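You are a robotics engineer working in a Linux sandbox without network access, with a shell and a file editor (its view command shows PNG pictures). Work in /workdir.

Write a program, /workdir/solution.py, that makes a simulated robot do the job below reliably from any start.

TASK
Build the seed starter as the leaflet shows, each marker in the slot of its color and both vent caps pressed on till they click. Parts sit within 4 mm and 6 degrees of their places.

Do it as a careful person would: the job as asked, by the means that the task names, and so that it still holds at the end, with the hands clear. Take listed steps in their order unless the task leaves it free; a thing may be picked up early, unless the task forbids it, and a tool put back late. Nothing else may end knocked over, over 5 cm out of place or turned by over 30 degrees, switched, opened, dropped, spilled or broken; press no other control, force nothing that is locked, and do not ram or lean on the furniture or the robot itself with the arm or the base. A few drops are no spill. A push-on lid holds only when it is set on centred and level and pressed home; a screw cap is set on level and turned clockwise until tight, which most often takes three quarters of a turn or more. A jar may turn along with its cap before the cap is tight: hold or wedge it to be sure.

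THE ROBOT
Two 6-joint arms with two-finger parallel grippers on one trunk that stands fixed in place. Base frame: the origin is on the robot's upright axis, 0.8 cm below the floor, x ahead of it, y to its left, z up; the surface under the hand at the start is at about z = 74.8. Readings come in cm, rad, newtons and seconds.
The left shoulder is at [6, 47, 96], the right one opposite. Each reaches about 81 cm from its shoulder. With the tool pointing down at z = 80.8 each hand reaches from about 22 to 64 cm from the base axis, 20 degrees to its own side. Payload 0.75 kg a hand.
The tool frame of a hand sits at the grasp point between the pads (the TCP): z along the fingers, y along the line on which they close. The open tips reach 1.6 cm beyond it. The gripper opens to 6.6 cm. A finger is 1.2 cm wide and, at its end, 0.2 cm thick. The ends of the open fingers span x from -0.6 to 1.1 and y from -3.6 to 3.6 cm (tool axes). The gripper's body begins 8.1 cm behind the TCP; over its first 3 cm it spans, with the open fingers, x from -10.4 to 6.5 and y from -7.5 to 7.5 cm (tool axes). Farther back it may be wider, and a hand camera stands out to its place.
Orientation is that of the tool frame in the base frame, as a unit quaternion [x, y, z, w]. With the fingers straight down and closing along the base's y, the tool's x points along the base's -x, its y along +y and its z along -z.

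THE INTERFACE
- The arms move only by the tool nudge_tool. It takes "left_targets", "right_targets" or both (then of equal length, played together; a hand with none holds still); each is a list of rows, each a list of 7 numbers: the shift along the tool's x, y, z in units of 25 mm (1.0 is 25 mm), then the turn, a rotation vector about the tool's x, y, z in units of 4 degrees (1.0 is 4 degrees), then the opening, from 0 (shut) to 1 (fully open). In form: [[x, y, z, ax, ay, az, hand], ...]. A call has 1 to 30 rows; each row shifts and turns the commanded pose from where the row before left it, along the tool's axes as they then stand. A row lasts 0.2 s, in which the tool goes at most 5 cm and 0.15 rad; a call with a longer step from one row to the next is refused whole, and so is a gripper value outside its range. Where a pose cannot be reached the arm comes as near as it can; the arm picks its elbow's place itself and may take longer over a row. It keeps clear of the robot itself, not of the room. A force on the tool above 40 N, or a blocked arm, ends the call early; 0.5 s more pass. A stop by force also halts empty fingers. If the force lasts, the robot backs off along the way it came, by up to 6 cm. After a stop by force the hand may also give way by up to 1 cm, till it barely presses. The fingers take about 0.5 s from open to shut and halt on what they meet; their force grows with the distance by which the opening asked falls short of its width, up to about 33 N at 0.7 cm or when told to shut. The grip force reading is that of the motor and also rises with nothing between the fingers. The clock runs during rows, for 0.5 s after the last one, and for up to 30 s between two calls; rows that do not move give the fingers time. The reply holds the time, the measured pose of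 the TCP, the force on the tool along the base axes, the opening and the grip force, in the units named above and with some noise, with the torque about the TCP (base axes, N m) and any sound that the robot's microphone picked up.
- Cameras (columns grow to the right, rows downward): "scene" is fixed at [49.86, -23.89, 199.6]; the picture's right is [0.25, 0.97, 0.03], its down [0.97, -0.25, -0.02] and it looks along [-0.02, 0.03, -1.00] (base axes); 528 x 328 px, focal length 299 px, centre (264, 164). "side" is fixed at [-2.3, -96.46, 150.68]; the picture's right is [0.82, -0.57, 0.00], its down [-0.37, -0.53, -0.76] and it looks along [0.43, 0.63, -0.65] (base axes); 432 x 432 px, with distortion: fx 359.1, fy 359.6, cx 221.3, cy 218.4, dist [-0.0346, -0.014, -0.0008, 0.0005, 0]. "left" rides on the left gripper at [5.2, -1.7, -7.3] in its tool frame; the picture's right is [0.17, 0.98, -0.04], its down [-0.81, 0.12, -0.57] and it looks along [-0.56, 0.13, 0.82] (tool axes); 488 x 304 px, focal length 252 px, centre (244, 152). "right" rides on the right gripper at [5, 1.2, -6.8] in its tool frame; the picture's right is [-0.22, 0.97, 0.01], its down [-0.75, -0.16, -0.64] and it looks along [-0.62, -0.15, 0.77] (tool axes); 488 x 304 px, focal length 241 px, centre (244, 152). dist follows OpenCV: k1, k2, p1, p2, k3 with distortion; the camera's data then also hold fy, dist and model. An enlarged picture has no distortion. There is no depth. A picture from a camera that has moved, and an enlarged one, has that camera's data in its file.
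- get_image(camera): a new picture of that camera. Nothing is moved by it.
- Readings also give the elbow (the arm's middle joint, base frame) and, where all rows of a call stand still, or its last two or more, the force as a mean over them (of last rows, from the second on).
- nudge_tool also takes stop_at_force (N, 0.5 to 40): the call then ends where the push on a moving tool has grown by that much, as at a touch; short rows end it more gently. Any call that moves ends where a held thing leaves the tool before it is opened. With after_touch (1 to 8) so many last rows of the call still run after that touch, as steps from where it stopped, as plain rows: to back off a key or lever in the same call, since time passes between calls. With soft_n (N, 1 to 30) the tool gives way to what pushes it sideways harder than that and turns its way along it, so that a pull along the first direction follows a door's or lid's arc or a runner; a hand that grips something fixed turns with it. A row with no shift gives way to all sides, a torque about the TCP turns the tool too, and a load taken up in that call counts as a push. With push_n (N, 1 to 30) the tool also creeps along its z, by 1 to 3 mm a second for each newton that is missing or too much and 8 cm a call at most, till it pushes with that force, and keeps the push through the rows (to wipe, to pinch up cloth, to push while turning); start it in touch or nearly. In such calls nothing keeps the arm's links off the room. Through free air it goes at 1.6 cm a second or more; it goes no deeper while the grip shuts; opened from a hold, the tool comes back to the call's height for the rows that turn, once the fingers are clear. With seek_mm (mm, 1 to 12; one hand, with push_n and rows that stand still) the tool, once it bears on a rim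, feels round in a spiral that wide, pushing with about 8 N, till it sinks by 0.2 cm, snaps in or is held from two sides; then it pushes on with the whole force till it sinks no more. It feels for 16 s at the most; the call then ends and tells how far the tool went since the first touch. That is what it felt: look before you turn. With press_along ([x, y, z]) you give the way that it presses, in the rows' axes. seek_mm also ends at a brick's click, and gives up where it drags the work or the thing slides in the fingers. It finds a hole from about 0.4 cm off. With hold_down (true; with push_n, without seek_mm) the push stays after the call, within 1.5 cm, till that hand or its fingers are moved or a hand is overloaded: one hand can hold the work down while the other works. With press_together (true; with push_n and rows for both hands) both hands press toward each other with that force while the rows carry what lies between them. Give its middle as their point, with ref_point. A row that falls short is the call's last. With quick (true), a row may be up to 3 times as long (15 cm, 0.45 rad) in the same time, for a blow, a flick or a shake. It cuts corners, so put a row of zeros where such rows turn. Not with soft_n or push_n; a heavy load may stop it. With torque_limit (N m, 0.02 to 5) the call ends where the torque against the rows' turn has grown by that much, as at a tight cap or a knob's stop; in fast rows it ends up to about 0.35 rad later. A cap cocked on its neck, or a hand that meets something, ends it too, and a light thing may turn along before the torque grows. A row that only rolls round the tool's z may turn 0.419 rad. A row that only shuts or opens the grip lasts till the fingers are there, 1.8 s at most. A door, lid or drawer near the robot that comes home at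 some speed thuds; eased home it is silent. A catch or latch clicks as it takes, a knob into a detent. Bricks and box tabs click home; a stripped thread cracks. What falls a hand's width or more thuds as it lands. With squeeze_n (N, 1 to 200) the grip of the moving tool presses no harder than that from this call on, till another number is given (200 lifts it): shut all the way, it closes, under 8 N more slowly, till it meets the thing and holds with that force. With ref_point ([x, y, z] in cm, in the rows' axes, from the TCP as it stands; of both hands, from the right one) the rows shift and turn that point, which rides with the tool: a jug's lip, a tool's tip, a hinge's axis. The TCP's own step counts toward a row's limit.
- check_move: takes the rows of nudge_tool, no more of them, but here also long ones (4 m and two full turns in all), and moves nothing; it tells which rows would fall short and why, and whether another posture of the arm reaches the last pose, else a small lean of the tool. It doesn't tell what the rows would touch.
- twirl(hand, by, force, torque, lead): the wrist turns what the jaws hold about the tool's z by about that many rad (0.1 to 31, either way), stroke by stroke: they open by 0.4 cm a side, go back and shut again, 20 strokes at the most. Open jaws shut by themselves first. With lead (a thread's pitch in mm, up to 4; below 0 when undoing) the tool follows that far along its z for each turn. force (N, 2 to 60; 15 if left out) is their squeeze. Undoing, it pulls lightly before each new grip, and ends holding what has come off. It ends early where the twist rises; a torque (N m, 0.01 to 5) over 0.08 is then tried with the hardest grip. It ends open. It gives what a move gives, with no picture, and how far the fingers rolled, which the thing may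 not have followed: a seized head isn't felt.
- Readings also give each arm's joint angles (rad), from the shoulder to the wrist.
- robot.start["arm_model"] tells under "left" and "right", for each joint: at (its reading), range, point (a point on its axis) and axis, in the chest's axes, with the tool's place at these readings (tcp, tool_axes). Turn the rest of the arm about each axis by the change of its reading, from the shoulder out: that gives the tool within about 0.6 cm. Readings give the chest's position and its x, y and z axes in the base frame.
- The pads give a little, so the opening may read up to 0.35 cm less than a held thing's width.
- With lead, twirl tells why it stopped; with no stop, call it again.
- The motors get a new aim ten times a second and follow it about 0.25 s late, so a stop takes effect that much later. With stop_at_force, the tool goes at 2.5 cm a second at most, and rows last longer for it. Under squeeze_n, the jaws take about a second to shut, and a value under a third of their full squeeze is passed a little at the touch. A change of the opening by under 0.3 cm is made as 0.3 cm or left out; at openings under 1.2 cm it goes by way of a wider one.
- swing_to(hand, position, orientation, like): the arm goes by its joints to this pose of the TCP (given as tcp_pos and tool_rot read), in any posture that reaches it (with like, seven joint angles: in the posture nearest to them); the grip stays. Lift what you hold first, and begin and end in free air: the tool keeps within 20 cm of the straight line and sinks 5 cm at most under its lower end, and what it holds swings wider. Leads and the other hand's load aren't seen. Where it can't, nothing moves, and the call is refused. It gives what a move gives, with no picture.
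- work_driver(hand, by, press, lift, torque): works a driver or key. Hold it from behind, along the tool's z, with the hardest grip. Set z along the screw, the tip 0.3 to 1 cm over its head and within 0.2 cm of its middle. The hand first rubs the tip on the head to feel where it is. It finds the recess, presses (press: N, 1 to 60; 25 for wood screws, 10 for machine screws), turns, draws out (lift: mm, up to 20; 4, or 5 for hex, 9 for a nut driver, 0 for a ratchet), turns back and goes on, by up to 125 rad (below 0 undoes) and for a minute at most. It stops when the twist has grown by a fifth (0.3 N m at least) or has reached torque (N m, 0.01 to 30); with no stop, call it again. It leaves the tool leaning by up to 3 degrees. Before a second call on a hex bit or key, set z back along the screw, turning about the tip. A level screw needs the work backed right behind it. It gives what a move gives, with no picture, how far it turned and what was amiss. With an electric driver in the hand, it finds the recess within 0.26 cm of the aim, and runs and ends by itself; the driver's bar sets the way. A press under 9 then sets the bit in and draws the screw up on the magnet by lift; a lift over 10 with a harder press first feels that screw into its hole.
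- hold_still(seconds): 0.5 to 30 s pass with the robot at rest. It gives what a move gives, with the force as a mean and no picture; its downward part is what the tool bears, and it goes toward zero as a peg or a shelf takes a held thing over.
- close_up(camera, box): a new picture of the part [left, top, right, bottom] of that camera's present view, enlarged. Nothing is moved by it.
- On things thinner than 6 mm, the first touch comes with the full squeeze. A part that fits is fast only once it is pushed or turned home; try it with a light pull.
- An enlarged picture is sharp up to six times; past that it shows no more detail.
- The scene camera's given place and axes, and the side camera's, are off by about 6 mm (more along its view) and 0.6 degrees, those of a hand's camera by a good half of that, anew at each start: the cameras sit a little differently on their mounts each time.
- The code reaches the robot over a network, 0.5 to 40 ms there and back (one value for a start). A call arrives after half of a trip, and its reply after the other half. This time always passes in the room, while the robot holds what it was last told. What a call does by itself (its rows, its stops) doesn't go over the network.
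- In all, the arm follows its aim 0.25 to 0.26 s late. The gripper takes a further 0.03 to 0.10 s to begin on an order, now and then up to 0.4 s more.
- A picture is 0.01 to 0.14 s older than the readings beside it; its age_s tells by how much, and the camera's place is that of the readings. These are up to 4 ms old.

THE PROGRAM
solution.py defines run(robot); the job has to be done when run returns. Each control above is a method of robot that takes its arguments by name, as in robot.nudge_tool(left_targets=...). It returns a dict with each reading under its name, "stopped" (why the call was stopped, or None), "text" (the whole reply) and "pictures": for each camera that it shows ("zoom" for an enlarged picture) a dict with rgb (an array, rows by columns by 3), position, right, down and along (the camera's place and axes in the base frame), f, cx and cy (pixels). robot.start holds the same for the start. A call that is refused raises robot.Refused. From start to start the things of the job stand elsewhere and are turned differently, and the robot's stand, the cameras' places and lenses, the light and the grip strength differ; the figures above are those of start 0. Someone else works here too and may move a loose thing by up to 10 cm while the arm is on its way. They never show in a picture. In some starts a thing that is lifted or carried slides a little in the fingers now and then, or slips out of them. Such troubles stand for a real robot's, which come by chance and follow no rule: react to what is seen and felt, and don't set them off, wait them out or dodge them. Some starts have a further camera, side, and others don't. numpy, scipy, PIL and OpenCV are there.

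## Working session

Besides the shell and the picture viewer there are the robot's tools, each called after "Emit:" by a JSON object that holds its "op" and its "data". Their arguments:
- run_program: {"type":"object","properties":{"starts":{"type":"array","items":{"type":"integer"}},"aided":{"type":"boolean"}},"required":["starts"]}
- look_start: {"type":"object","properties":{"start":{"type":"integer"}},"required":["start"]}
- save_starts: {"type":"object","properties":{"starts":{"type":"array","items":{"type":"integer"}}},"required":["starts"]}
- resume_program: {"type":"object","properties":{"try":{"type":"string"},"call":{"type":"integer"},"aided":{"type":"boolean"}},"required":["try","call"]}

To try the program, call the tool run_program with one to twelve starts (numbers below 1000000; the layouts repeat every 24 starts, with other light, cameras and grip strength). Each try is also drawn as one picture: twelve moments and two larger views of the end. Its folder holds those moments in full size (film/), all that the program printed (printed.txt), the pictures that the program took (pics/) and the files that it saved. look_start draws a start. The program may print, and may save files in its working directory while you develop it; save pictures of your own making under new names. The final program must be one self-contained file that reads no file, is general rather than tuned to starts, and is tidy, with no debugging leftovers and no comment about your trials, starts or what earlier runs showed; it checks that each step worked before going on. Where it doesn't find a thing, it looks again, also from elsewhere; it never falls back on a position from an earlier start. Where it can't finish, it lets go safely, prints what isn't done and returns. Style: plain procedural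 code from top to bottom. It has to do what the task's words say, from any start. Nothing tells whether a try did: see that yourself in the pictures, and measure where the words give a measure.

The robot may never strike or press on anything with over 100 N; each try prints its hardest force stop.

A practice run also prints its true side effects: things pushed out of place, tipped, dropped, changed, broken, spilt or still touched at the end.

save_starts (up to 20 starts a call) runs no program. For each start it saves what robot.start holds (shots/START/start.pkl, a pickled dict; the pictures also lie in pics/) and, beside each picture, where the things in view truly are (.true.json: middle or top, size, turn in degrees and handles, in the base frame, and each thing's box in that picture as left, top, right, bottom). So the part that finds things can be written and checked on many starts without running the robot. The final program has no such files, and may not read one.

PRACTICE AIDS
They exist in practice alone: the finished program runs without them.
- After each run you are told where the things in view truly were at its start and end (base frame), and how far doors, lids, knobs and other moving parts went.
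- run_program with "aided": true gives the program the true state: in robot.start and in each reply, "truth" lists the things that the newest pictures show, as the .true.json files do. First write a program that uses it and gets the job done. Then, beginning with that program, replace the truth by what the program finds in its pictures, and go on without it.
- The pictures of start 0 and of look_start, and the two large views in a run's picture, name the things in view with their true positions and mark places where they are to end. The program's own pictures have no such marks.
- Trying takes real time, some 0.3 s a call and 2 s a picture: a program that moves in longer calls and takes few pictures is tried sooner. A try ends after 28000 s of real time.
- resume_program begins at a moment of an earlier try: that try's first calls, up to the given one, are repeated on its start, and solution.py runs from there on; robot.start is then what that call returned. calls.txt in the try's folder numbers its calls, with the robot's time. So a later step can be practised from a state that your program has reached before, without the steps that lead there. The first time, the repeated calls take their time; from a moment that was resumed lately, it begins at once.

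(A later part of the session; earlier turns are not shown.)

```bash
cd /workdir && cat src/a_motion.py src/b_shapes.py
```

```text
"""Builds the seed starter: legs, deck, pots, markers, dome and vent caps go onto the reservoir in that order.

Lengths are in cm, angles in rad; a pose is a 4 x 4 matrix in the base frame unless said otherwise.
"""
import itertools
import re

import cv2
import numpy as np
from scipy.ndimage import gaussian_filter
from scipy.optimize import least_squares, linear_sum_assignment
from scipy.spatial.transform import Rotation

# ---------------------------------------------------------------- poses

UP = np.array([0.0, 0.0, 1.0])


def unit(v):
    v = np.asarray(v, float)
    return v / (np.linalg.norm(v, axis=-1, keepdims=True) + 1e-12)


def size(v):
    return np.linalg.norm(v, axis=-1)


def wrap(angle, period=2 * np.pi):
    return (angle + period / 2) % period - period / 2


def pose(shift=(0, 0, 0), turn=(0, 0, 0)):
    T = np.eye(4)
    T[:3, :3] = cv2.Rodrigues(np.array(turn, float))[0]
    T[:3, 3] = shift
    return T


def swivel(angle, axis=2):
    """Poses turned about one axis, as many as there are angles."""
    T = np.tile(np.eye(4), np.shape(angle) + (1, 1))
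    i, j = (axis + 1) % 3, (axis + 2) % 3
    T[..., i, i] = T[..., j, j] = np.cos(angle)
    T[..., j, i], T[..., i, j] = np.sin(angle), -np.sin(angle)
    return T


def flat(x, y, z, yaw=0.0):
    x, y, z, yaw = np.broadcast_arrays(x, y, z, yaw)
    T = swivel(yaw)
    T[..., :3, 3] = np.stack([x, y, z], -1)
    return T


def inv(T):
    return np.linalg.inv(T)


def carry(T, points):
    return np.asarray(points, float) @ T[:3, :3].T + T[:3, 3]


def carry_all(poses, points):
    return points @ np.swapaxes(poses[..., :3, :3], -1, -2) + poses[..., None, :3, 3]


def turn_of(T):
    return Rotation.from_matrix(T[..., :3, :3]).as_rotvec()


def twist(T):
    return np.concatenate([T[..., :3, 3], turn_of(T)], -1)


def yaw_of(T):
    return np.arctan2(T[1, 0] - T[0, 1], T[0, 0] + T[1, 1])


def tilt_of(T):
    return np.arccos(np.clip(T[..., 2, 2], -1, 1))


def apart(a, b):
    """How far two poses differ, in cm at the edge of a large part."""
    return size(twist(inv(a) @ b) * [1, 1, 1, 12, 12, 12])


def raised(T, height):
    return flat(0, 0, height) @ T


def hand_pose(point, yaw, lean=0.0):
    """Tool pose with level jaws; the fingers point down and, by lean, toward the heading yaw."""
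    return flat(*point, yaw) @ swivel(np.pi - lean, 1)


# ---------------------------------------------------------------- arms

# Angles of an arm: heading, slope of the upper arm, bend of the elbow, roll, pitch and spin of the hand.
LOWEST = np.array([-2.6, -1.2, 0.3, -2.3, 0.17, -2.85])
HIGHEST = np.array([2.6, 1.412, 2.7, 2.3, 2.1, 2.85])
# How far an arm may be from its readings: joint offsets, sag, shift of the shoulder, shift and turn of the tool.
ARM_DOUBT = np.array([0.03] * 5 + [0.1] + [0.02] * 4 + [0.3] * 3 + [0.15] * 3 + [0.01] * 3)
FULL_OPENING = 6.6


def make_arm(robot, side):
    model = robot.start["arm_model"][side]
    shoulder, elbow, wrist = np.array(model["point"])[[1, 3, 5]]
    arm = {"robot": robot, "side": side, "shoulder": shoulder + robot.start["chest position"],
           "links": size([elbow - shoulder, wrist - elbow, model["tcp"] - wrist]),
           "errors": np.zeros(len(ARM_DOUBT)), "play": np.array([5, 14, 8, 2, 2, 5]) / 1000,
           "opening": FULL_OPENING, "load": None, "hold": None, "gauge": 0.0, "parked": False, "direction": 0,
           "sounds": [], "failures": []}
    take_readings(arm, robot.start)
    arm["aim"] = arm["q"]
    return arm


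def forward(arm, q):
    upper, fore, hand = (pose(length * UP) for length in arm["links"])
    q = np.moveaxis(q, -1, 0)
    return (pose(arm["shoulder"]) @ swivel(q[0]) @ swivel(q[1], 1) @ upper @ swivel(q[2], 1) @ fore
            @ swivel(q[3]) @ swivel(q[4], 1) @ hand @ swivel(q[5]))


def inverse(arm, T, least_bend=0.0):
    """Angles for tool poses, elbow up. Out of reach, the arm points toward the pose with the least bend."""
    upper, fore, hand = arm["links"]
    x, y, z = np.moveaxis(T[..., :3, 3] - hand * T[..., :3, 2] - arm["shoulder"], -1, 0)
    heading = np.arctan2(y, x)
    bend = np.arccos(np.clip((x * x + y * y + z * z - upper ** 2 - fore ** 2) / (2 * upper * fore), -1, np.cos(least_bend)))
    slope = np.arctan2(np.hypot(x, y), z) - np.arctan2(fore * np.sin(bend), upper + fore * np.cos(bend))
    M = swivel(-slope - bend, 1) @ swivel(-heading) @ T
    return np.stack([heading, slope, bend, np.arctan2(M[..., 1, 2], M[..., 0, 2]), tilt_of(M),
                     np.arctan2(M[..., 2, 1], -M[..., 2, 0])], -1)


def burden(q):
    """The pull of gravity on each joint, 1 at its worst."""
    _, slope, bend, roll, pitch, _ = np.moveaxis(q, -1, 0)
    out, rise = np.sin(slope + bend), np.cos(slope + bend)
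    return np.stack([0 * out, 0.6 * np.sin(slope) + 0.4 * out, out, -out * np.sin(roll) * np.sin(pitch),
                     out * np.cos(roll) * np.cos(pitch) + rise * np.sin(pitch), 0 * out], -1)


def joint_errors(q, errors):
    return errors[:6] + burden(q) * np.r_[0, errors[6:10], 0]


def tool_at(arm, q=None, errors=None):
    """Where the tool truly is when the motors read q."""
    q, errors = arm["q"] if q is None else q, arm["errors"] if errors is None else errors
    return pose(errors[10:13]) @ forward(arm, q + joint_errors(q, errors)) @ pose(errors[13:16], errors[16:19])


def angles_for(arm, T, least_bend=0.0):
    errors = arm["errors"]
    q = inverse(arm, pose(-errors[10:13]) @ T @ inv(pose(errors[13:16], errors[16:19])), least_bend)
    return q - joint_errors(q - joint_errors(q, errors), errors)


def lead(arm, q, direction):
    """How far the motors' aim has to run ahead of joints that are to move in the given directions."""
    load = burden(q)
    return load * [0, -0.026, -0.006, 0, 0, 0] + direction * arm["play"] * np.where(np.arange(6) == 1, load / 0.85, 1)


def take_readings(arm, reply):
    side = arm["side"]
    arm["q"] = inverse(arm, pose(reply[side + "_tcp_pos"], Rotation.from_quat(reply[side + "_tool_rot"]).as_rotvec()))
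    arm["width"], arm["joints"] = reply[side + "_width"], reply[side + "_joint angles"]
    arm["force"] = np.array(reply.get(side + "_mean force", reply[side + "_force"]))


def anchor(arm):
    """Give the motors their aim outright, where it is no longer known from the steps so far."""
    T = forward(arm, arm["aim"])
    try:
        take_readings(arm, arm["robot"].swing_to(hand=arm["side"], position=T[:3, 3].tolist(),
                                                 orientation=Rotation.from_matrix(T[:3, :3]).as_quat().tolist(), like=arm["joints"]))
    except arm["robot"].Refused:
        arm["aim"] = inverse(arm, raised(T, -1))


def send(arm, aims, **options):
    """Lead the motors' aim through these angles, one row each. Tells whether all rows ran."""
    rows, last = [], forward(arm, arm["aim"])
    for T in forward(arm, np.array(aims)):
        step = twist(inv(last) @ T)
        for left in range(int(max(size(step[:3]) / 4.9, size(step[3:]) / 0.145)) + 1, 0, -1):
            step = twist(inv(last) @ T) / left
            rows.append([*(step[:3] / 2.5).tolist(), *(np.degrees(step[3:]) / 4).tolist(), float(arm["opening"] / FULL_OPENING)])
            last = last @ pose(step[:3], step[3:])
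    arm["parked"] = False
    for first in range(0, len(rows), 30):
        reply = arm["robot"].nudge_tool(**{arm["side"] + "_targets": rows[first:first + 30]}, **options)
        take_readings(arm, reply)
        arm["sounds"] += re.findall(r"\b(?:snap|click|pop)\b", "".join(re.findall("heard.*", reply["text"])))
        if reply["stopped"] or "out of reach" in reply["text"] or "push_n" in options:
            arm["aim"], arm["direction"] = arm["q"] + lead(arm, arm["q"], 0), 0
            if "now the measured one" not in reply["text"]:
                anchor(arm)
            return False
    arm["aim"] = aims[-1]
    return True


def follow(arm, path, touching=False, start=None):
    """Take the joints through a path of angles, allowing for their friction. A miss in free air corrects later aims."""
    at, aims = arm["q"] if start is None else start, []
    for q in path:
        moving = abs(q - at) > 0.0015
        arm["direction"], at = np.where(moving, np.sign(q - at), arm["direction"]), np.where(moving, q, at)
        aims.append(q + lead(arm, q, arm["direction"]))
    done = send(arm, aims + aims[-1:])
    if done and not touching:
        miss = arm["q"] - path[-1]
        arm["aim"] = arm["aim"] + 0.6 * miss / max(1, abs(miss).max() / 0.025)
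    return done


def line(start, goal, count=12):
    shares = np.linspace(0, 1, count)[:, None]
    poses = np.tile(start, (count, 1, 1))
    poses[:, :3, :3] = start[:3, :3] @ Rotation.from_rotvec(shares * turn_of(inv(start) @ goal)).as_matrix()
    poses[:, :3, 3] += shares * (goal[:3, 3] - start[:3, 3])
    return poses


def paced(arm, poses, stride):
    """Angles, row by row, that pass through the poses at up to stride cm a row with a gentle start and end."""
    angles = np.clip(angles_for(arm, poses, LOWEST[2]), LOWEST - 0.1, HIGHEST + 0.03)
    steps = twist(inv(poses[:-1]) @ poses[1:])
    run = np.r_[0, np.cumsum(np.maximum(size(steps[:, :3]), 30 * np.maximum(size(steps[:, 3:]), 0.6 * abs(np.diff(angles, axis=0)).max(1))))]
    speeds = [1.0]
    while sum(speeds) * stride / 3 < run[-1]:
        count = len(speeds) + 1
        speeds = [min(k + 1, count - k, 3) for k in range(count)]
    at = np.cumsum(speeds) / sum(speeds) * run[-1]
    return list(np.column_stack([np.interp(at, run, column) for column in angles.T]))


def glide(arm, *goals, stride=1.5, touching=False):
    """Move the tool in straight lines from goal to goal."""
    stops = [tool_at(arm), *goals]
    return follow(arm, [q for a, b in zip(stops, stops[1:]) for q in paced(arm, line(a, b), stride)], touching)


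def settle(arm, goal, tolerance=0.2):
    for _ in range(3):
        miss = twist(inv(goal) @ tool_at(arm))
        if (size(miss[:3]) < tolerance and size(miss[3:]) < tolerance / 8) or arm["force"][2] > 18:
            break
        glide(arm, goal)


def shift(arm, *steps, stride=0.4):
    """Move on by these steps without turning, which is the finest motion that the arm has."""
    tool, aims = tool_at(arm), []
    start = pose(-forward(arm, angles_for(arm, tool))[:3, 3]) @ forward(arm, arm["aim"])
    for step in steps:
        count = int(size(step) / stride) + 1
        for _ in range(count):
            tool = pose(step / count) @ tool
            aims.append(inverse(arm, pose(forward(arm, angles_for(arm, tool))[:3, 3]) @ start))
        aims.append(aims[-1])
    return send(arm, aims)


def jaw_width(arm):
    return arm["gauge"] if arm["load"] else arm["width"]


def set_grip(arm, opening, squeeze=200):
    arm["opening"] = min(opening, FULL_OPENING)
    send(arm, [arm["aim"]] * 4, squeeze_n=squeeze)


def measure_play(arm):
    """Rock all joints to and fro to learn how much motion their friction swallows."""
    middle, lags = arm["aim"], []
    for direction in (1, -1, 1):
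        send(arm, [middle + direction * 0.01 * k for k in (1, 2, 3, 4, 4)])
        lags.append(arm["aim"] - arm["q"])
    expected = lead(arm, middle, 1) - lead(arm, middle, -1)
    arm["play"][:3] *= np.clip(((lags[0] + lags[2]) / 2 - lags[1]) / expected, 0.5, 1.8)[:3]


# ---------------------------------------------------------------- the parts, as convex pieces

# A tone is a colour to compare with, and how much lightness counts in that. For the tone "any", every edge counts.
TONES = {
    "pale": ((190, 215, 255), 0.0), "white": ((255, 255, 255), 1.0), "dark": ((0, 0, 0), 1.0),
    "bright": ((900, 850, 600), 1.0), "green": ((0, 110, 45), 0.0), "clay": ((200, 55, 25), 0.2),
    "red": ((200, 0, 5), 0.0), "yellow": ((225, 210, 0), 0.0), "lime": ((30, 190, 15), 0.0),
    "orange": ((250, 110, 0), 0.0), "pink": ((255, 180, 245), 1.0), "blue": ((20, 90, 240), 0.0),
}
COLOURS = ("red", "yellow", "lime", "orange", "pink", "blue")
SOCKETS = [(x, y) for x in (-10.78, 10.78) for y in (-3.6, 3.6)]
HOLES = [(x, y) for y in (3.6, -3.6) for x in (-6.8, 0.0, 6.8)]
SLOTS = [(x, y) for y in (7.18, -7.18) for x in (-6.8, 0.0, 6.8)]
MARKER_HEIGHT = 5.6
RINGS = [(-7.5, 0.0), (7.5, 0.0)]
RACK_PITCH, RACK_FLOOR = 4.2, 0.8


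def piece(corners, tone, rank=1, facing=None, through=0):
    """A piece hides edges of no higher rank (rank 0 hides none); with facing, only seen from that side.

    With through, the piece is one mouth of a hole and shows only inside the piece that many places on.
    """
    return {"corners": np.asarray(corners, float), "tone": tone, "rank": rank, "facing": facing, "through": through}


def moved(shape, T, scale=1.0):
    return [dict(part, corners=carry(T, part["corners"] * scale),
                 facing=None if part["facing"] is None else T[:3, :3] @ part["facing"]) for part in shape]


def shiny(shape):
    """Seen from near by, pale parts mirror their surroundings, so that only their outline tells."""
    return [dict(part, tone="any") if part["tone"] == "pale" else part for part in shape if part["tone"] != "white"]


def above(shape, level):
    return [dict(part, corners=np.maximum(part["corners"], [-np.inf, -np.inf, level])) for part in shape]


def lathe(*profile):
    angles = np.linspace(0, 2 * np.pi, 36, endpoint=False)
    return np.array([(r * np.cos(a), r * np.sin(a), z) for r, z in profile for a in angles])


def block(half_x, half_y, heights, x=0.0, y=0.0, rounding=0.0):
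    corners = []
    for sx, sy, z in itertools.product((1, -1), (1, -1), heights):
        for a in np.linspace(0, np.pi / 2, 4 if rounding else 1):
            corners.append((x + sx * (half_x - rounding + rounding * np.cos(a)), y + sy * (half_y - rounding + rounding * np.sin(a)), z))
        corners += [(x + sx * u, y + sy * half_y, z) for u in np.arange(1.2, half_x - 1.5, 2.4)]
        corners += [(x + sx * half_x, y + sy * v, z) for v in np.arange(1.2, half_y - 1.5, 2.4)]
    return np.array(corners)


def finger_shape(width, length=5.6):
    tip = np.array([(x, width / 2 + y, 1.6) for x in (-0.2, 0.82) for y in (0.045, 0.22)])
    taper = np.array([(x, y, -1) for x in (-0.4, 0.17) for y in (0.119, 0.53)])
    return [piece(np.vstack([tip, tip + length * taper]) * [1, side, 1], "dark") for side in (1, -1)]


def socket_shape():
    return [piece(lathe((1.15, 1.74)), "bright"), piece(lathe((0.76, 1.65)), "dark", 2)]


def hole_shape():
    return [piece(lathe((2.37, 0.0)), "any", 0, through=1), piece(lathe((2.37, 0.5)), "any", 0, through=-1)]


def slot_shape(colour):
    return [piece(block(2.21, 0.61, [0.5]), colour), piece(block(0.96, 0.5, [0.5, 1.68], rounding=0.08), colour),
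            piece(block(0.655, 0.2, [1.68]), "dark", 2)]


def ring_shape():
    return [piece(lathe((1.1, 7.25), (1.1, 8.05)), "green"),
            piece(lathe((0.84, 7.25)), "pale", 2, through=1), piece(lathe((0.84, 8.05)), "pale", 2, through=-1)]


def spread(shapes, places):
    return [part for shape, (x, y) in zip(shapes, places) for part in moved(shape, flat(x, y, 0))]


def reservoir_shape():
    outline = np.vstack([block(12.7, 9.2, [0], rounding=1.0), block(13.02, 9.53, [2.45], rounding=1.3), block(12.85, 9.36, [2.8], rounding=1.15)])
    walls = [piece(block(0.1, 9.0, [1.0, 2.85], x=side * 12.4), None, 3, (side, 0, 0)) for side in (1, -1)]
    walls += [piece(block(12.5, 0.1, [1.0, 2.85], y=side * 8.9), None, 3, (0, side, 0)) for side in (1, -1)]
    return [piece(outline, "green", 0), piece(block(9.2, 7.0, [0.32]), "white", 0)] + walls + spread([socket_shape()] * 4, SOCKETS)


def deck_shape():
    return ([piece(block(12.5, 9.0, [0, 1.1]), "dark", 0), piece(block(2.5, 0.4, [0.5, 2.6]), None, 3)]
            + spread([hole_shape()] * 6, HOLES) + spread(map(slot_shape, COLOURS), SLOTS))


def dome_shape():
    handle = np.vstack([block(2.17, 0.75, [7.35, 9.3], rounding=0.3), block(1.97, 0.55, [7.25, 9.5], rounding=0.15)])
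    return [piece(handle, "green"), piece(block(12.0, 8.5, [0, 7.05], rounding=0.6), "pale", 0)] + spread([ring_shape()] * 2, RINGS)


def leg_shape():
    return [piece(lathe((0.65, 0), (0.7, 0.05), (0.7, 3.95), (0.65, 4.0)), "pale"), piece(lathe((0.42, 3.7), (0.42, 4.6), (0.15, 5.2)), "pale")]


def pot_shape():
    return [piece(lathe((1.84, 0), (2.28, 4.85)), "clay"), piece(lathe((2.5, 4.85), (2.5, 6.2)), "clay"),
            piece(lathe((2.33, 5.65)), "dark", 2, UP, 1), piece(lathe((2.33, 6.2)), "dark", 2, UP, -1)]


def marker_shape(colour):
    return [piece(block(0.6, 0.15, [0, 3.6]), colour), piece(block(1.5, 0.15, [3.4, MARKER_HEIGHT]), colour)]


def cap_shape():
    return [piece(lathe((1.55, 0), (1.55, 1.17), (1.35, 1.37)), "pale"), piece(lathe((1.48, 1.3)), "white", 2)]


def shape_of(world, thing):
    makers = {"reservoir": reservoir_shape, "deck": deck_shape, "dome": dome_shape, "leg": leg_shape, "pot": pot_shape, "cap": cap_shape}
    shape = marker_shape(thing["colour"]) if thing["kind"] == "marker" else makers[thing["kind"]]()
    return moved(shape, np.eye(4), world["scale"])


# The room that each part takes up, as convex lumps.
LUMPS = {
    "reservoir": [block(12.7, 9.2, [0, 0.3])] + [block(0.3, 9.4, [0, 2.8], x=x) for x in (-12.7, 12.7)]
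    + [block(12.9, 0.3, [0, 2.8], y=y) for y in (-9.2, 9.2)] + [lathe((1.15, 0), (1.15, 1.74)) + (x, y, 0) for x, y in SOCKETS],
    "deck": [block(12.5, 9.0, [0, 0.5]), block(2.5, 0.4, [0, 2.6])] + [block(0.96, 0.5, [0, 1.68], x, y) for x, y in SLOTS],
    "dome": [block(12.0, 8.5, [0, 7.25]), block(2.2, 0.75, [7.25, 9.5])],
    "rack": [block(12.8, 2.2, [0, 0.8])] + [block(1.3, 0.7, [0, 2.3], x * RACK_PITCH) for x in np.arange(-2.5, 3)],
    "leg": [lathe((0.7, 0), (0.7, 4.0), (0.2, 5.2))[::6]],
    "pot": [lathe((1.85, 0), (2.5, 4.8), (2.5, 6.2))[::3]],
    "marker": [np.vstack([block(0.6, 0.15, [0]), block(1.5, 0.15, [3.4, 5.6])])],
    "cap": [lathe((1.55, 0), (1.55, 1.37))[::4]],
}
# The ways in which a small part can rest on a level top, about its middle.
RESTS = {
    "leg": [np.eye(4), pose((-2.4, 0, 0.7), (0, np.pi / 2, 0))],
    "pot": [np.eye(4), pose((-3.3, 0, 1.83), (0, np.pi / 2 - 0.135, 0))],
    "marker": [pose((0, 2.8, 0.15), (np.pi / 2, 0, 0))],
    "cap": [np.eye(4)],
}


def sized(world, T):
    """A pose within a part, for the size that the parts have."""
    return flat(*T[:3, 3] * (world["scale"] - 1)) @ T
```

```bash
cd /workdir && cat src/e_plan.py src/f_travel.py src/y_run.py
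```

```text
# ---------------------------------------------------------------- planning grips and paths

# For each kind of part, in the leaflet's order: what takes it, where, at what height, and how deep it goes in.
SEATS = {
    "leg": ("reservoir", SOCKETS, 0.3, 1.5), "deck": ("reservoir", [(0, 0)], 4.35, 1.2),
    "pot": ("deck", HOLES, -3.87, 4.37), "marker": ("deck", SLOTS, 0.5, 1.18),
    "dome": ("deck", [(0, 0)], 0.5, 0.6), "cap": ("dome", RINGS, 7.25, 0.8),
}
APPROACH = {kind: (MARKER_HEIGHT if kind == "dome" else seat[3]) + 2 for kind, seat in SEATS.items()}
# A pot is held so far down that it has to be let go a little above its seat.
DROP = {"pot": 1.0}
PINCH = np.array([0.3, 0.0, 0.9])
HOVER = pose(-4.5 * UP)
KNUCKLES = np.array([(0, 2.3, -9), (0, -2.3, -9)])
RELAY_COST = 2.0
MAP_CORNER, MAP_CELLS, CELL = np.array([-30.0, -100.0]), (650, 950), 0.2
HAND_BODY = np.array([(x, y, -7.9) for x in (-1.9, 0, 1.9) for y in np.linspace(-7.5, 7.5, 9)]
                     + [(x, y, z) for x, z in ((-11, -13), (-10.5, -9.6), (-8.5, -9.6), (-6.5, -9.6), (-4, -9.6)) for y in (-2.3, 0, 2.3)]
                     + [(x, y, z) for x in (4, 6.2) for y in (-2.5, 0, 2.5) for z in (-6.8, -9)]
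                     + [(x, y, z) for x in (-2.6, 0, 2.6) for y in (-5, -2.5, 0, 2.5, 5) for z in (-5.5,)]
                     + [(x, y, z) for x in (-3, 3) for y in (-3, 3) for z in (-14, -20)])


# Where the pads pinch a part to lift it or to slide it, the turn of the hand, the width between the pads, a drawback.
CROSSWISE, BY_THE_TIPS = np.pi / 2, 1.5
HOLDS = {
    "leg": [((0, 0, 3.25), 0, 1.4, 0), ((0, 0, 3.65), 0, 1.4, BY_THE_TIPS), ((0, 0, 4.6), 0, 0.84, 5)],
    "pot": [((0, 0, 4.6), 0, 4.9, 0), ((0, 0, 5.4), 0, 5.0, 0.7), ((0, 0, 5.75), 0, 5.0, BY_THE_TIPS)],
    "cap": [((0, 0, 1.0), 0, 3.1, 0), ((0, 0, 0.95), 0, 3.1, BY_THE_TIPS)],
    "marker": [((0, 0, 4.6), 0, 0.3, 0)],
    "deck": [((0, 0, 1.55), 0, 0.8, 0), ((0, 0, 1.55), CROSSWISE, 5.0, 0.6)],
    "dome": [((0, 0, 8.3), 0, 1.5, 0), ((0, 0, 8.3), CROSSWISE, 4.3, 0.5)],
}
# A marker that lies flat is taken by the edges of its head, with the very ends of the fingers.
BY_THE_EDGES = ((0, 0, 4.6), CROSSWISE, 3.0, 0)
TOW_HOLDS = {
    "reservoir": [((x, 9.1, 1.9), 0, 0.6, abs(x) / 25) for x in (-9, -4.5, 0, 4.5, 9)]
    + [((12.6, y, 1.9), CROSSWISE, 0.6, abs(y) / 25) for y in (-6.5, 0, 6.5)],
    "deck": HOLDS["deck"] + [((x, y, 1.55), yaw, width, 0.3) for x, y in SLOTS[:3] for yaw, width in ((0, 1.0), (CROSSWISE, 1.9))],
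    "dome": HOLDS["dome"] + [((*RINGS[0], 8.2), yaw, 2.2, 0.6) for yaw in np.arange(0, 6.2, 0.52)],
}


def pose_of(thing):
    return pose_of(thing["host"]) @ thing["seat"] if thing.get("host") else thing["pose"]


def put(thing, T):
    """Note where a thing is; whatever it is built into goes with it."""
    if thing.get("host"):
        put(thing["host"], T @ inv(thing["seat"]))
    else:
        thing["pose"] = T


def all_of(world, *kinds):
    return [thing for thing in world["things"] if thing["kind"] in kinds]


def loose(world, *kinds):
    return [thing for thing in all_of(world, *kinds) if not thing.get("host")]


def host_for(world, kind):
    return all_of(world, SEATS[kind][0])[0]


def seat_poses(world, kind):
    _, places, height, _ = SEATS[kind]
    return [sized(world, flat(x, y, height)) for x, y in places]


def open_seats(world, kind):
    filled = [thing["number"] for thing in all_of(world, kind) if thing.get("host")]
    return [number for number in range(len(SEATS[kind][1])) if number not in filled]


def is_lying(thing):
    return tilt_of(pose_of(thing)) > 0.8


def suits(thing, number):
    return thing["kind"] != "marker" or thing["colour"] == COLOURS[number]


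def symmetries(kind):
    return swivel(np.arange(24) * np.pi / 12 if kind in ("leg", "pot", "cap") else np.array([0, np.pi]))


def grips_for(world, thing, sliding=False):
    """Ways to hold a part. Each lists tool poses in the part's frame that are alike by the part's symmetry."""
    kind, lying = thing["kind"], is_lying(thing)
    leans = np.arange(-5, 11 if sliding else 7) if kind in LARGE else np.arange(-7, 14) if lying else np.r_[-6:7, 7:9.1:0.5]
    leans = np.r_[-21:-8, leans, 14:22] if tilt_of(thing["pose"]) > 1.75 else leans
    best_view = {"leg": 0.3, "marker": 0.2, "cap": 0.2}.get(kind, 0.1)
    holds = [BY_THE_EDGES] if lying and kind == "marker" else (TOW_HOLDS if sliding else HOLDS)[kind]
    grips = []
    for (point, yaw, width, drawback), lean in itertools.product(holds, leans / 8):
        grip = hand_pose(np.multiply(point, world["scale"]), yaw, lean) @ pose(-PINCH - 0.4 * (drawback >= BY_THE_TIPS) * UP)
        if holds == [BY_THE_EDGES]:
            grip[1, 3] += np.sign(lean) * (0.03 - (np.sign(lean) * carry(grip, finger_points(0))[:, 1]).max())
        blind = kind in ("leg", "marker") and lean < 0
        slant = (2.5 if sliding or lying or kind in AMOUNTS else 6) * (lean - best_view) ** 2
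        grips.append({"poses": symmetries(kind) @ grip, "width": width * world["scale"], "cost": drawback + blind + min(slant, 5)})
    return grips


def map_cells(points):
    return ((points[..., :2] - MAP_CORNER) / CELL).round().astype(np.int32).clip(0, np.array(MAP_CELLS, np.int32) - 1)


def map_value(grid, points):
    cells = map_cells(points)
    return grid[cells[..., 0], cells[..., 1]]


def paint(grid, corners, value):
    return cv2.fillConvexPoly(grid, cv2.convexHull(map_cells(corners)[:, ::-1].copy()), float(value))


def widened(grid, reach):
    return cv2.dilate(grid, cv2.getStructuringElement(cv2.MORPH_ELLIPSE, (2 * round(reach / CELL) + 1,) * 2))


def lumps_of(world, thing):
    return [carry(pose_of(thing), lump * world["scale"]) for lump in LUMPS[thing["kind"]]]


def footprint(world):
    return np.vstack([lump for thing in world["things"] for lump in lumps_of(world, thing)])


def map_room(world, leaflet):
    """Heights of what is fixed. The hands stay near the robot and the part of the table on which things have stood."""
    corners = np.vstack([world["corners"], footprint(world)])
    trunk = block(20, 59, [83.5], x=-5)
    room = paint(np.full(MAP_CELLS, world["table"], np.float32), trunk, 83.5)
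    if leaflet is not None:
        a, b, c, _ = cv2.boxPoints(cv2.minAreaRect(np.float32(leaflet[:, :2])))
        back = max([unit(b - a), unit(a - b), unit(c - b), unit(b - c)], key=lambda way: way[0])
        depth = (np.moveaxis(np.indices(MAP_CELLS), 0, -1) * CELL + MAP_CORNER) @ back - (leaflet[:, :2] @ back).min()
        sheet = paint(np.zeros(MAP_CELLS, np.uint8), np.vstack([leaflet[:, :2], leaflet[:, :2] + 25 * back]), 1)
        room += np.float32(sheet * np.clip(1.2 * depth, 0, 25))
    open_air = paint(np.ones(MAP_CELLS, np.uint8), np.vstack([corners, trunk]), 0)
    room[cv2.distanceTransform(open_air, cv2.DIST_L2, 3) * CELL > 10] = 130
    world["room"] = room


def height_maps(world, without=None):
    """Heights of everything, widened a little for the fingers, and more and more for the hand."""
    heights = np.zeros(MAP_CELLS, np.float32)
    lumps = [lump for thing in world["things"] if thing is not without for lump in lumps_of(world, thing)]
    for lump in sorted(lumps, key=lambda lump: lump[:, 2].max()):
        paint(heights, lump, lump[:, 2].max())
    return [widened(np.maximum(heights, world["room"]), reach) for reach in (0.2, 0.7, 1.4)]


def headroom(heights, poses, points):
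    points = carry_all(poses, points)
    return (points[..., 2] - map_value(heights, points)).min(-1)


def finger_points(opening):
    shares = np.array([0, 0.12, 0.25, 0.4, 0.6, 0.8, 1])[:, None, None]
    return np.vstack([((1 - shares) * part["corners"][:4] + shares * part["corners"][4:]).reshape(-1, 3) for part in finger_shape(opening)])


def trunk_room(poses):
    """How far the hand is above the margin that the robot keeps around its trunk."""
    knuckles = carry_all(poses, KNUCKLES)
    return np.where(knuckles[..., 0] < 22.6, knuckles[..., 2] - 92, np.inf).min(-1)


def shortfall(arm, poses):
    """How far an arm stays from tool poses that it cannot take."""
    return apart(poses, tool_at(arm, np.clip(angles_for(arm, poses, LOWEST[2]), LOWEST, HIGHEST))) + np.clip(-trunk_room(poses), 0, None)


def strain(arm, poses):
    """How awkward tool poses are for an arm; endless where it cannot take them."""
    q = angles_for(arm, poses)
    room = np.minimum(q - LOWEST, HIGHEST - q)
    cost = 6 * (np.clip(0.35 - room, 0, None) ** 2).sum(-1) + 0.05 * q[..., 3] ** 2 + 0.02 * q[..., 5] ** 2 + 1.5 * burden(q)[..., 3] ** 2
    return np.where((room.min(-1) < 0) | (trunk_room(poses) < 0), np.inf, cost)


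def failed_near(arm, poses, radius):
    """Whether something went wrong before at about these tool poses."""
    return np.any([apart(T, poses) < radius for T in arm["failures"][-6:]], axis=0)


def hand_cost(arm, maps, poses, opening, lift):
    """Cost of working at these tool poses with the jaws so far open, and of lifting from them."""
    cost = np.maximum.reduce([strain(arm, poses), strain(arm, poses @ HOVER), strain(arm, raised(poses, lift))])
    cost += 8 * poses[..., 2, 1] ** 2
    able = np.isfinite(cost)
    if able.any():
        fingers, body = finger_points(min(opening, FULL_OPENING)), np.vstack([HAND_BODY, carry(HOVER, HAND_BODY)])
        clear = (headroom(maps[0], poses[able], fingers) > 0.05) & (headroom(maps[2], poses[able], body) > 0.5)
        tight = (headroom(maps[1], poses[able], fingers) < 0.05) * 0.5 + (headroom(maps[2], poses[able], fingers) < 0.05) * 0.15
        cost[able] += np.where(clear, tight, np.inf) + 0.6 * failed_near(arm, poses[able], 4)
    return cost


def cost_table(world, maps, grips, places, slack, lift):
    """Costs by place, arm, grip and pose of that grip."""
    return np.stack([np.stack([hand_cost(arm, maps, np.array(places)[:, None] @ grip["poses"], grip["width"] + slack, lift)
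                               + grip["cost"] / 2 for grip in grips], 1) for arm in world["arms"]], 1)


def best_transfer(world, thing, grips, start, end, place):
    """The cheapest arm and grip for taking a thing to a place, given the cost tables of both ends."""
    total = start.min(-1) + end.min(-1)
    a, g = np.unravel_index(total.argmin(), total.shape)
    return {"cost": total[a, g], "thing": thing, "arm": world["arms"][a], "grip": grips[g]["poses"][start[a, g].argmin()],
            "width": grips[g]["width"], "place": place}


def free_spots(world, thing, maps):
    """Poses in which a thing can rest on the table with room around it: standing, and lying if it lies now."""
    kind, spots = thing["kind"], []
    vacant = (maps[2] < world["table"] + 0.2) & (world["top"] > 0)
    for rest in RESTS[kind] if is_lying(thing) else [np.eye(4)]:
        half = abs(carry(rest, LUMPS[kind][0])).max(0) * world["scale"] + 0.8 * (kind not in LARGE)
        x, y, yaw = np.meshgrid(np.arange(20, 70, 2.5), np.arange(-70, 60, 2.5), np.arange(0, 6.2, 0.52) if np.ptp(half[:2]) > 0.5 else 0)
        feet = flat(x.ravel(), y.ravel(), world["table"], yaw.ravel())
        under = carry_all(feet, np.array([(u, v, 0) for u in np.linspace(-1, 1, 13) for v in np.linspace(-1, 1, 9)]) * half)
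        spots += list(feet[map_value(vacant, under).all(-1)] @ sized(world, rest))
    return np.reshape(spots, (-1, 4, 4))


def plan_relay(world, thing, place, coming=()):
    """Plan to set a small thing on a free spot from which some arm can take it to the place, past the things to come."""
    maps, grips = height_maps(world, thing), grips_for(world, thing)
    later = height_maps(dict(world, things=[*world["things"], *coming]), thing)
    spots = free_spots(world, thing, later)
    if not len(spots):
        return None
    way = size((spots - pose_of(thing))[:, :2, 3]) + size((spots - place)[:, :2, 3])
    nearest = np.argsort(way + 25 * tilt_of(spots))[:400]
    start = cost_table(world, maps, grips, [pose_of(thing)], 1.8, 3)[0]
    end = cost_table(world, maps, grips, [place], 0.8, APPROACH[thing["kind"]])[0].min(-1)
    between = cost_table(world, later, grips, spots[nearest], 1.8, 3)
    total = 0.6 * (start.min(-1) + between.min(-1)).min((1, 2)) + (end + between.min(-1)).min((1, 2)) + way[nearest] / 60
    plan = best_transfer(world, thing, grips, start, between[total.argmin()], spots[nearest[total.argmin()]])
    return dict(plan, cost=total.min()) if np.isfinite(total.min()) else None


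def plan_slide(world, thing, cost_at):
    """Plan to slide a large part to where cost_at is low, and name the small things in the way. None if it had better stay."""
    half = np.vstack(LUMPS[thing["kind"]]).max(0)[:2] * world["scale"]
    x, y, yaw = np.meshgrid(np.r_[-16:5, -0.5, 0.5] * 1.5, np.r_[-12:13, -0.5, 0.5] * 1.5, np.r_[-7:8, -0.5, 0.5] * 0.2)
    moves = np.c_[x.ravel(), y.ravel(), yaw.ravel()]
    ways = np.r_[thing["pose"][:2, 3], yaw_of(thing["pose"])] + np.linspace(0, 1, 9)[:, None] * moves[:, None]
    ways = flat(ways[..., 0], ways[..., 1], world["table"], ways[..., 2])
    jutting = sum(~map_value(world["top"], carry_all(ways[:, -1], block(*half - inset, [0]))).all(-1) for inset in (1.5, 2.5, 3.5, 4.2))
    able = ~moves.any(1) | (jutting < 4)
    ways, cost = ways[able], (size(moves * [1, 1, 15]) / 25 + moves.any(1) * 2 + jutting)[able]
    others, backward, blocks = [other for other in loose(world, *LUMPS) if other is not thing], inv(ways), []
    for other in others:
        beyond = abs(carry_all(backward, lumps_of(world, other)[0])[..., :2]) - half + 1
        gaps = size(beyond.clip(0)).min(-1) - 1
        blocks.append(gaps.min(1) < min(1.3 if other["kind"] in AMOUNTS else 0.8, gaps[0, 0] - 0.1))
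        cost += np.where(blocks[-1], RELAY_COST if other["kind"] in AMOUNTS and can_take(world, other) else np.inf, 0)
    able = np.isfinite(cost)
    cost[able] += cost_at(ways[able, -1])
    grips = grips_for(world, thing, sliding=True)
    for index in np.argsort(cost)[:min(able.sum(), 100)]:
        if np.allclose(ways[index, 0], ways[index, -1]):
            break
        staying = [other for other, blocked in zip(others, blocks) if not blocked[index]]
        table = cost_table(world, height_maps(dict(world, things=staying)), grips, ways[index], 1.8, 1).max(0)
        a, g, k = np.unravel_index(table.argmin(), table.shape)
        if table.min() < 2.5:
            return {"thing": thing, "arm": world["arms"][a], "grip": grips[g]["poses"][k], "width": grips[g]["width"],
                    "way": ways[index], "blocking": [other for other, blocked in zip(others, blocks) if blocked[index]]}
    return None


def can_take(world, thing, coming=()):
    maps = height_maps(dict(world, things=[*world["things"], *coming]), thing)
    return cost_table(world, maps, grips_for(world, thing), [pose_of(thing)], 1.8, 3).min() < (2.5 if coming else np.inf)


def seating_costs(world, kind, grips, places):
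    """How awkward it would be to set a part at these places, by arm and grip, with nothing in the way."""
    costs = np.zeros(places.shape[:-2] + (2, len(grips)))
    for (a, arm), (g, grip) in itertools.product(enumerate(world["arms"]), enumerate(grips)):
        if kind in AMOUNTS:
            x, y, z = np.moveaxis(places[..., None, :3, 3], -1, 0)
            poses = flat(x, y, z, np.arctan2(y - arm["shoulder"][1], x - arm["shoulder"][0])) @ grip["poses"][0]
        else:
            poses = places[..., None, :, :] @ grip["poses"]
        costs[..., a, g] = np.maximum(strain(arm, poses), strain(arm, raised(poses, APPROACH[kind]))).min(-1) + grip["cost"] / 2
    return costs


def building_cost(world, sites):
    """How hard the rest of the job would be with the reservoir at each of these sites."""
    total, frames = np.zeros(len(sites)), {"reservoir": sites}
    for kind, (host, *_) in SEATS.items():
        seats, things = frames[host][:, None] @ seat_poses(world, kind), [thing for thing in loose(world, kind) if not is_lying(thing)]
        frames[kind], costs = seats[:, 0], np.zeros((len(sites), len(things), seats.shape[1]))
        if not things:
            continue
        grips = grips_for(world, things[0])
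        ends = seating_costs(world, kind, grips, flat(1, 0, 0) @ seats)
        for row, thing in enumerate(things):
            start = cost_table(world, height_maps(world, thing), grips, [thing["pose"]], 1.8, 3)[0].min(-1)
            nearest = np.argmin([size(arm["shoulder"] - thing["pose"][:3, 3]) for arm in world["arms"]])
            detour = 2 * (ends[:, :, nearest].min(2) + RELAY_COST) if kind in LARGE else 2 * ends.min((2, 3)) + RELAY_COST
            costs[:, row] = np.minimum((ends + start).min((2, 3)), np.inf if kind == "marker" else detour).clip(0, 40)
            costs[:, row, [not suits(thing, number) for number in range(seats.shape[1])]] = 99
        total += [table[linear_sum_assignment(table)].sum() for table in costs]
    return total


def clear_for(world, slide, site):
    """Plan to move a small thing that is in the way of a slide, or that the finished build would put out of reach. Else the slide."""
    track = [dict(slide["thing"], pose=T) for T in slide["way"]] if slide else []
    for thing in loose(world, *AMOUNTS):
        build = {"kind": "dome" if thing["kind"] == "cap" else "deck", "pose": raised(site, 5.5 * world["scale"])}
        blocking = slide and any(thing is other for other in slide["blocking"])
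        if blocking or not can_take(world, thing, [build]):
            relay = plan_relay(world, thing, raised(site, 8), track + [build])
            if relay:
                return relay
    return None if slide and slide["blocking"] else slide


def plan_site(world):
    """Plan the next move that brings the reservoir and the parts within good reach. None when they are."""
    reservoir = all_of(world, "reservoir")[0]
    slide = plan_slide(world, reservoir, lambda sites: building_cost(world, sites))
    return clear_for(world, slide, slide["way"][-1] if slide else reservoir["pose"])


def plan_transfers(world, thing):
    """The best plan for taking a thing straight to each of the open seats of its kind."""
    kind, maps, grips = thing["kind"], height_maps(world, thing), grips_for(world, thing)
    numbers = open_seats(world, kind)
    places = [raised(pose_of(host_for(world, kind)) @ seat_poses(world, kind)[number], DROP.get(kind, 0)) for number in numbers]
    start = cost_table(world, maps, grips, [thing["pose"]], 1.8, 3)[0]
    ends = cost_table(world, maps, grips, places, 0.8, APPROACH[kind])
    return [dict(best_transfer(world, thing, grips, start, end, place), number=number) for number, end, place in zip(numbers, ends, places)]


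def plan_detour(world, direct):
    """A first move that makes an awkward transfer easier, or None."""
    thing, place = direct["thing"], direct["place"]
    if thing["kind"] in LARGE and thing["pose"][2, 3] < world["table"] + 0.8:
        maps, grips = height_maps(world, thing), grips_for(world, thing)
        end = cost_table(world, maps, grips, [place], 0.8, APPROACH[thing["kind"]])[0].min(-1)
        slide = plan_slide(world, thing, lambda poses: (cost_table(world, maps, grips, poses, 1.8, 3).min(-1) + end).min((1, 2)).clip(0, 40))
        return slide and clear_for(world, slide, all_of(world, "reservoir")[0]["pose"])
    relay = (thing["kind"] != "marker" or is_lying(thing)) and plan_relay(world, thing, place)
    return relay if relay and relay["cost"] + RELAY_COST < direct["cost"] else None


def plan_among(world, things):
    """Plan the next move toward building one of these parts in. The awkward ones go first, while there is most room."""
    plans = [plan_transfers(world, thing) for thing in things]
    costs = [[min(plan["cost"], 2 * RELAY_COST) if suits(plan["thing"], plan["number"]) else 99 for plan in row] for row in plans]
    matched = [plans[row][column] for row, column in zip(*linear_sum_assignment(costs)) if costs[row][column] < 99] if plans else []
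    for plan in sorted(matched, key=lambda plan: (plan["cost"] < 1.5 * RELAY_COST and plan["arm"]["parked"], -plan["cost"])):
        detour = plan["cost"] > 1.5 * RELAY_COST and plan_detour(world, plan)
        if detour or np.isfinite(plan["cost"]):
            return detour or plan
    return None


def plan_next(world, kind):
    """Plan the next move for this kind of part. What has fallen or is left on the build comes first, unless it is hemmed in."""
    things = loose(world, kind)
    strays = [thing for thing in things if thing["pose"][2, 3] > world["table"] + 3.5 or thing.get("fallen")]
    return plan_among(world, strays) or (len(strays) < len(things) and plan_among(world, things))


# ---------------------------------------------------------------- getting about


def hand_points(world, arm):
    """The outer points of a hand and of what it holds, in the tool's frame."""
    points = [HAND_BODY, finger_points(jaw_width(arm)), finger_points(max(jaw_width(arm), arm["opening"]))]
    if arm["load"]:
        points += [carry(arm["hold"], lump * world["scale"] * [share, share, 1])
                   for lump in LUMPS[arm["load"]["kind"]] for share in (1, 0.75, 0.5, 0.25)]
    return np.vstack(points)


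def cross_over(world, arm, goal):
    """Rise, swing across above everything and come down at the goal, keeping a load low and over the table."""
    heights, points = height_maps(world)[2], hand_points(world, arm)
    arc = tool_at(arm, np.linspace(arm["q"], angles_for(arm, goal, LOWEST[2]), 50))
    inward = (arm["shoulder"] - arc[:, :3, 3]) * [1, 1, 0] * np.sin(np.linspace(0, np.pi, len(arc)))[:, None]
    ways = []
    for tuck in (0, 0.07, 0.15, 0.25, 0.35, -0.1, -0.25, -0.5):
        way = arc.copy()
        way[:, :3, 3] += tuck * inward
        spare = np.minimum(headroom(heights, way, points), trunk_room(way))
        floor = min((way[:, 2, 3] - spare).max() + 2, world["table"] + 36)
        way[:, 2, 3] = np.maximum(way[:, 2, 3], floor)
        exposed = 1 - map_value(world["top"], way[:, :3, 3]).mean() if arm["load"] else 0
        ways.append((floor + 15 * abs(tuck) + 30 * exposed + 40 * np.isinf(strain(arm, way)).mean(), way))
    way = min(ways, key=lambda option: option[0])[1]
    stride = 3 if arm["load"] else 4.2
    return follow(arm, paced(arm, line(arc[0], way[0]), stride) + paced(arm, way, stride) + paced(arm, line(way[-1], goal), 2.5))


def step_over(world, arm, goal):
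    """Go straight to a goal that is about above or below the tool, else across."""
    tool = tool_at(arm)
    near = size((goal - tool)[:2, 3]) + 8 * size(turn_of(inv(tool) @ goal)) < 2.2
    return glide(arm, goal, stride=1.2) if near else cross_over(world, arm, goal)


def park(world, arm):
    """Fold an arm between the shoulders, where it hides nothing from the scene camera."""
    sign = np.sign(arm["shoulder"][1])
    for _ in range(2):
        if not arm["parked"]:
            arm["parked"] = cross_over(world, arm, hand_pose(arm["shoulder"] * [1, 1, 0] + [0, -25 * sign, 102], -sign * np.pi / 2))


def travel(world, arm, goal):
    for other in world["arms"]:
        if other is not arm:
            park(world, other)
    return cross_over(world, arm, goal)


def run(robot):
    world = {"robot": robot, "arms": [make_arm(robot, side) for side in ("left", "right")],
             "scene": make_picture(robot.start["pictures"]["scene"]), "errors": np.zeros(2 * len(ARM_DOUBT) + len(SCENE_DOUBT)),
             "table": TABLE_GUESS, "room": np.full(MAP_CELLS, TABLE_GUESS + 15, np.float32), "corners": np.zeros((0, 3)),
             "scale": 1.0, "things": [], "racked": list(COLOURS), "vacant": [], "dropped": set(), "paints": {}}
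    try:
        if get_bearings(world):
            build(world)
    except robot.Refused as refusal:
        print("A call was refused:", refusal)
    for arm in world["arms"]:
        put_back(world, arm)
        park(world, arm)
    missing = [f"{len(open_seats(world, kind))} x {kind}" for kind in SEATS if open_seats(world, kind)]
    print("Not built in: " + ", ".join(missing) if missing else "The seed starter is built.")
```

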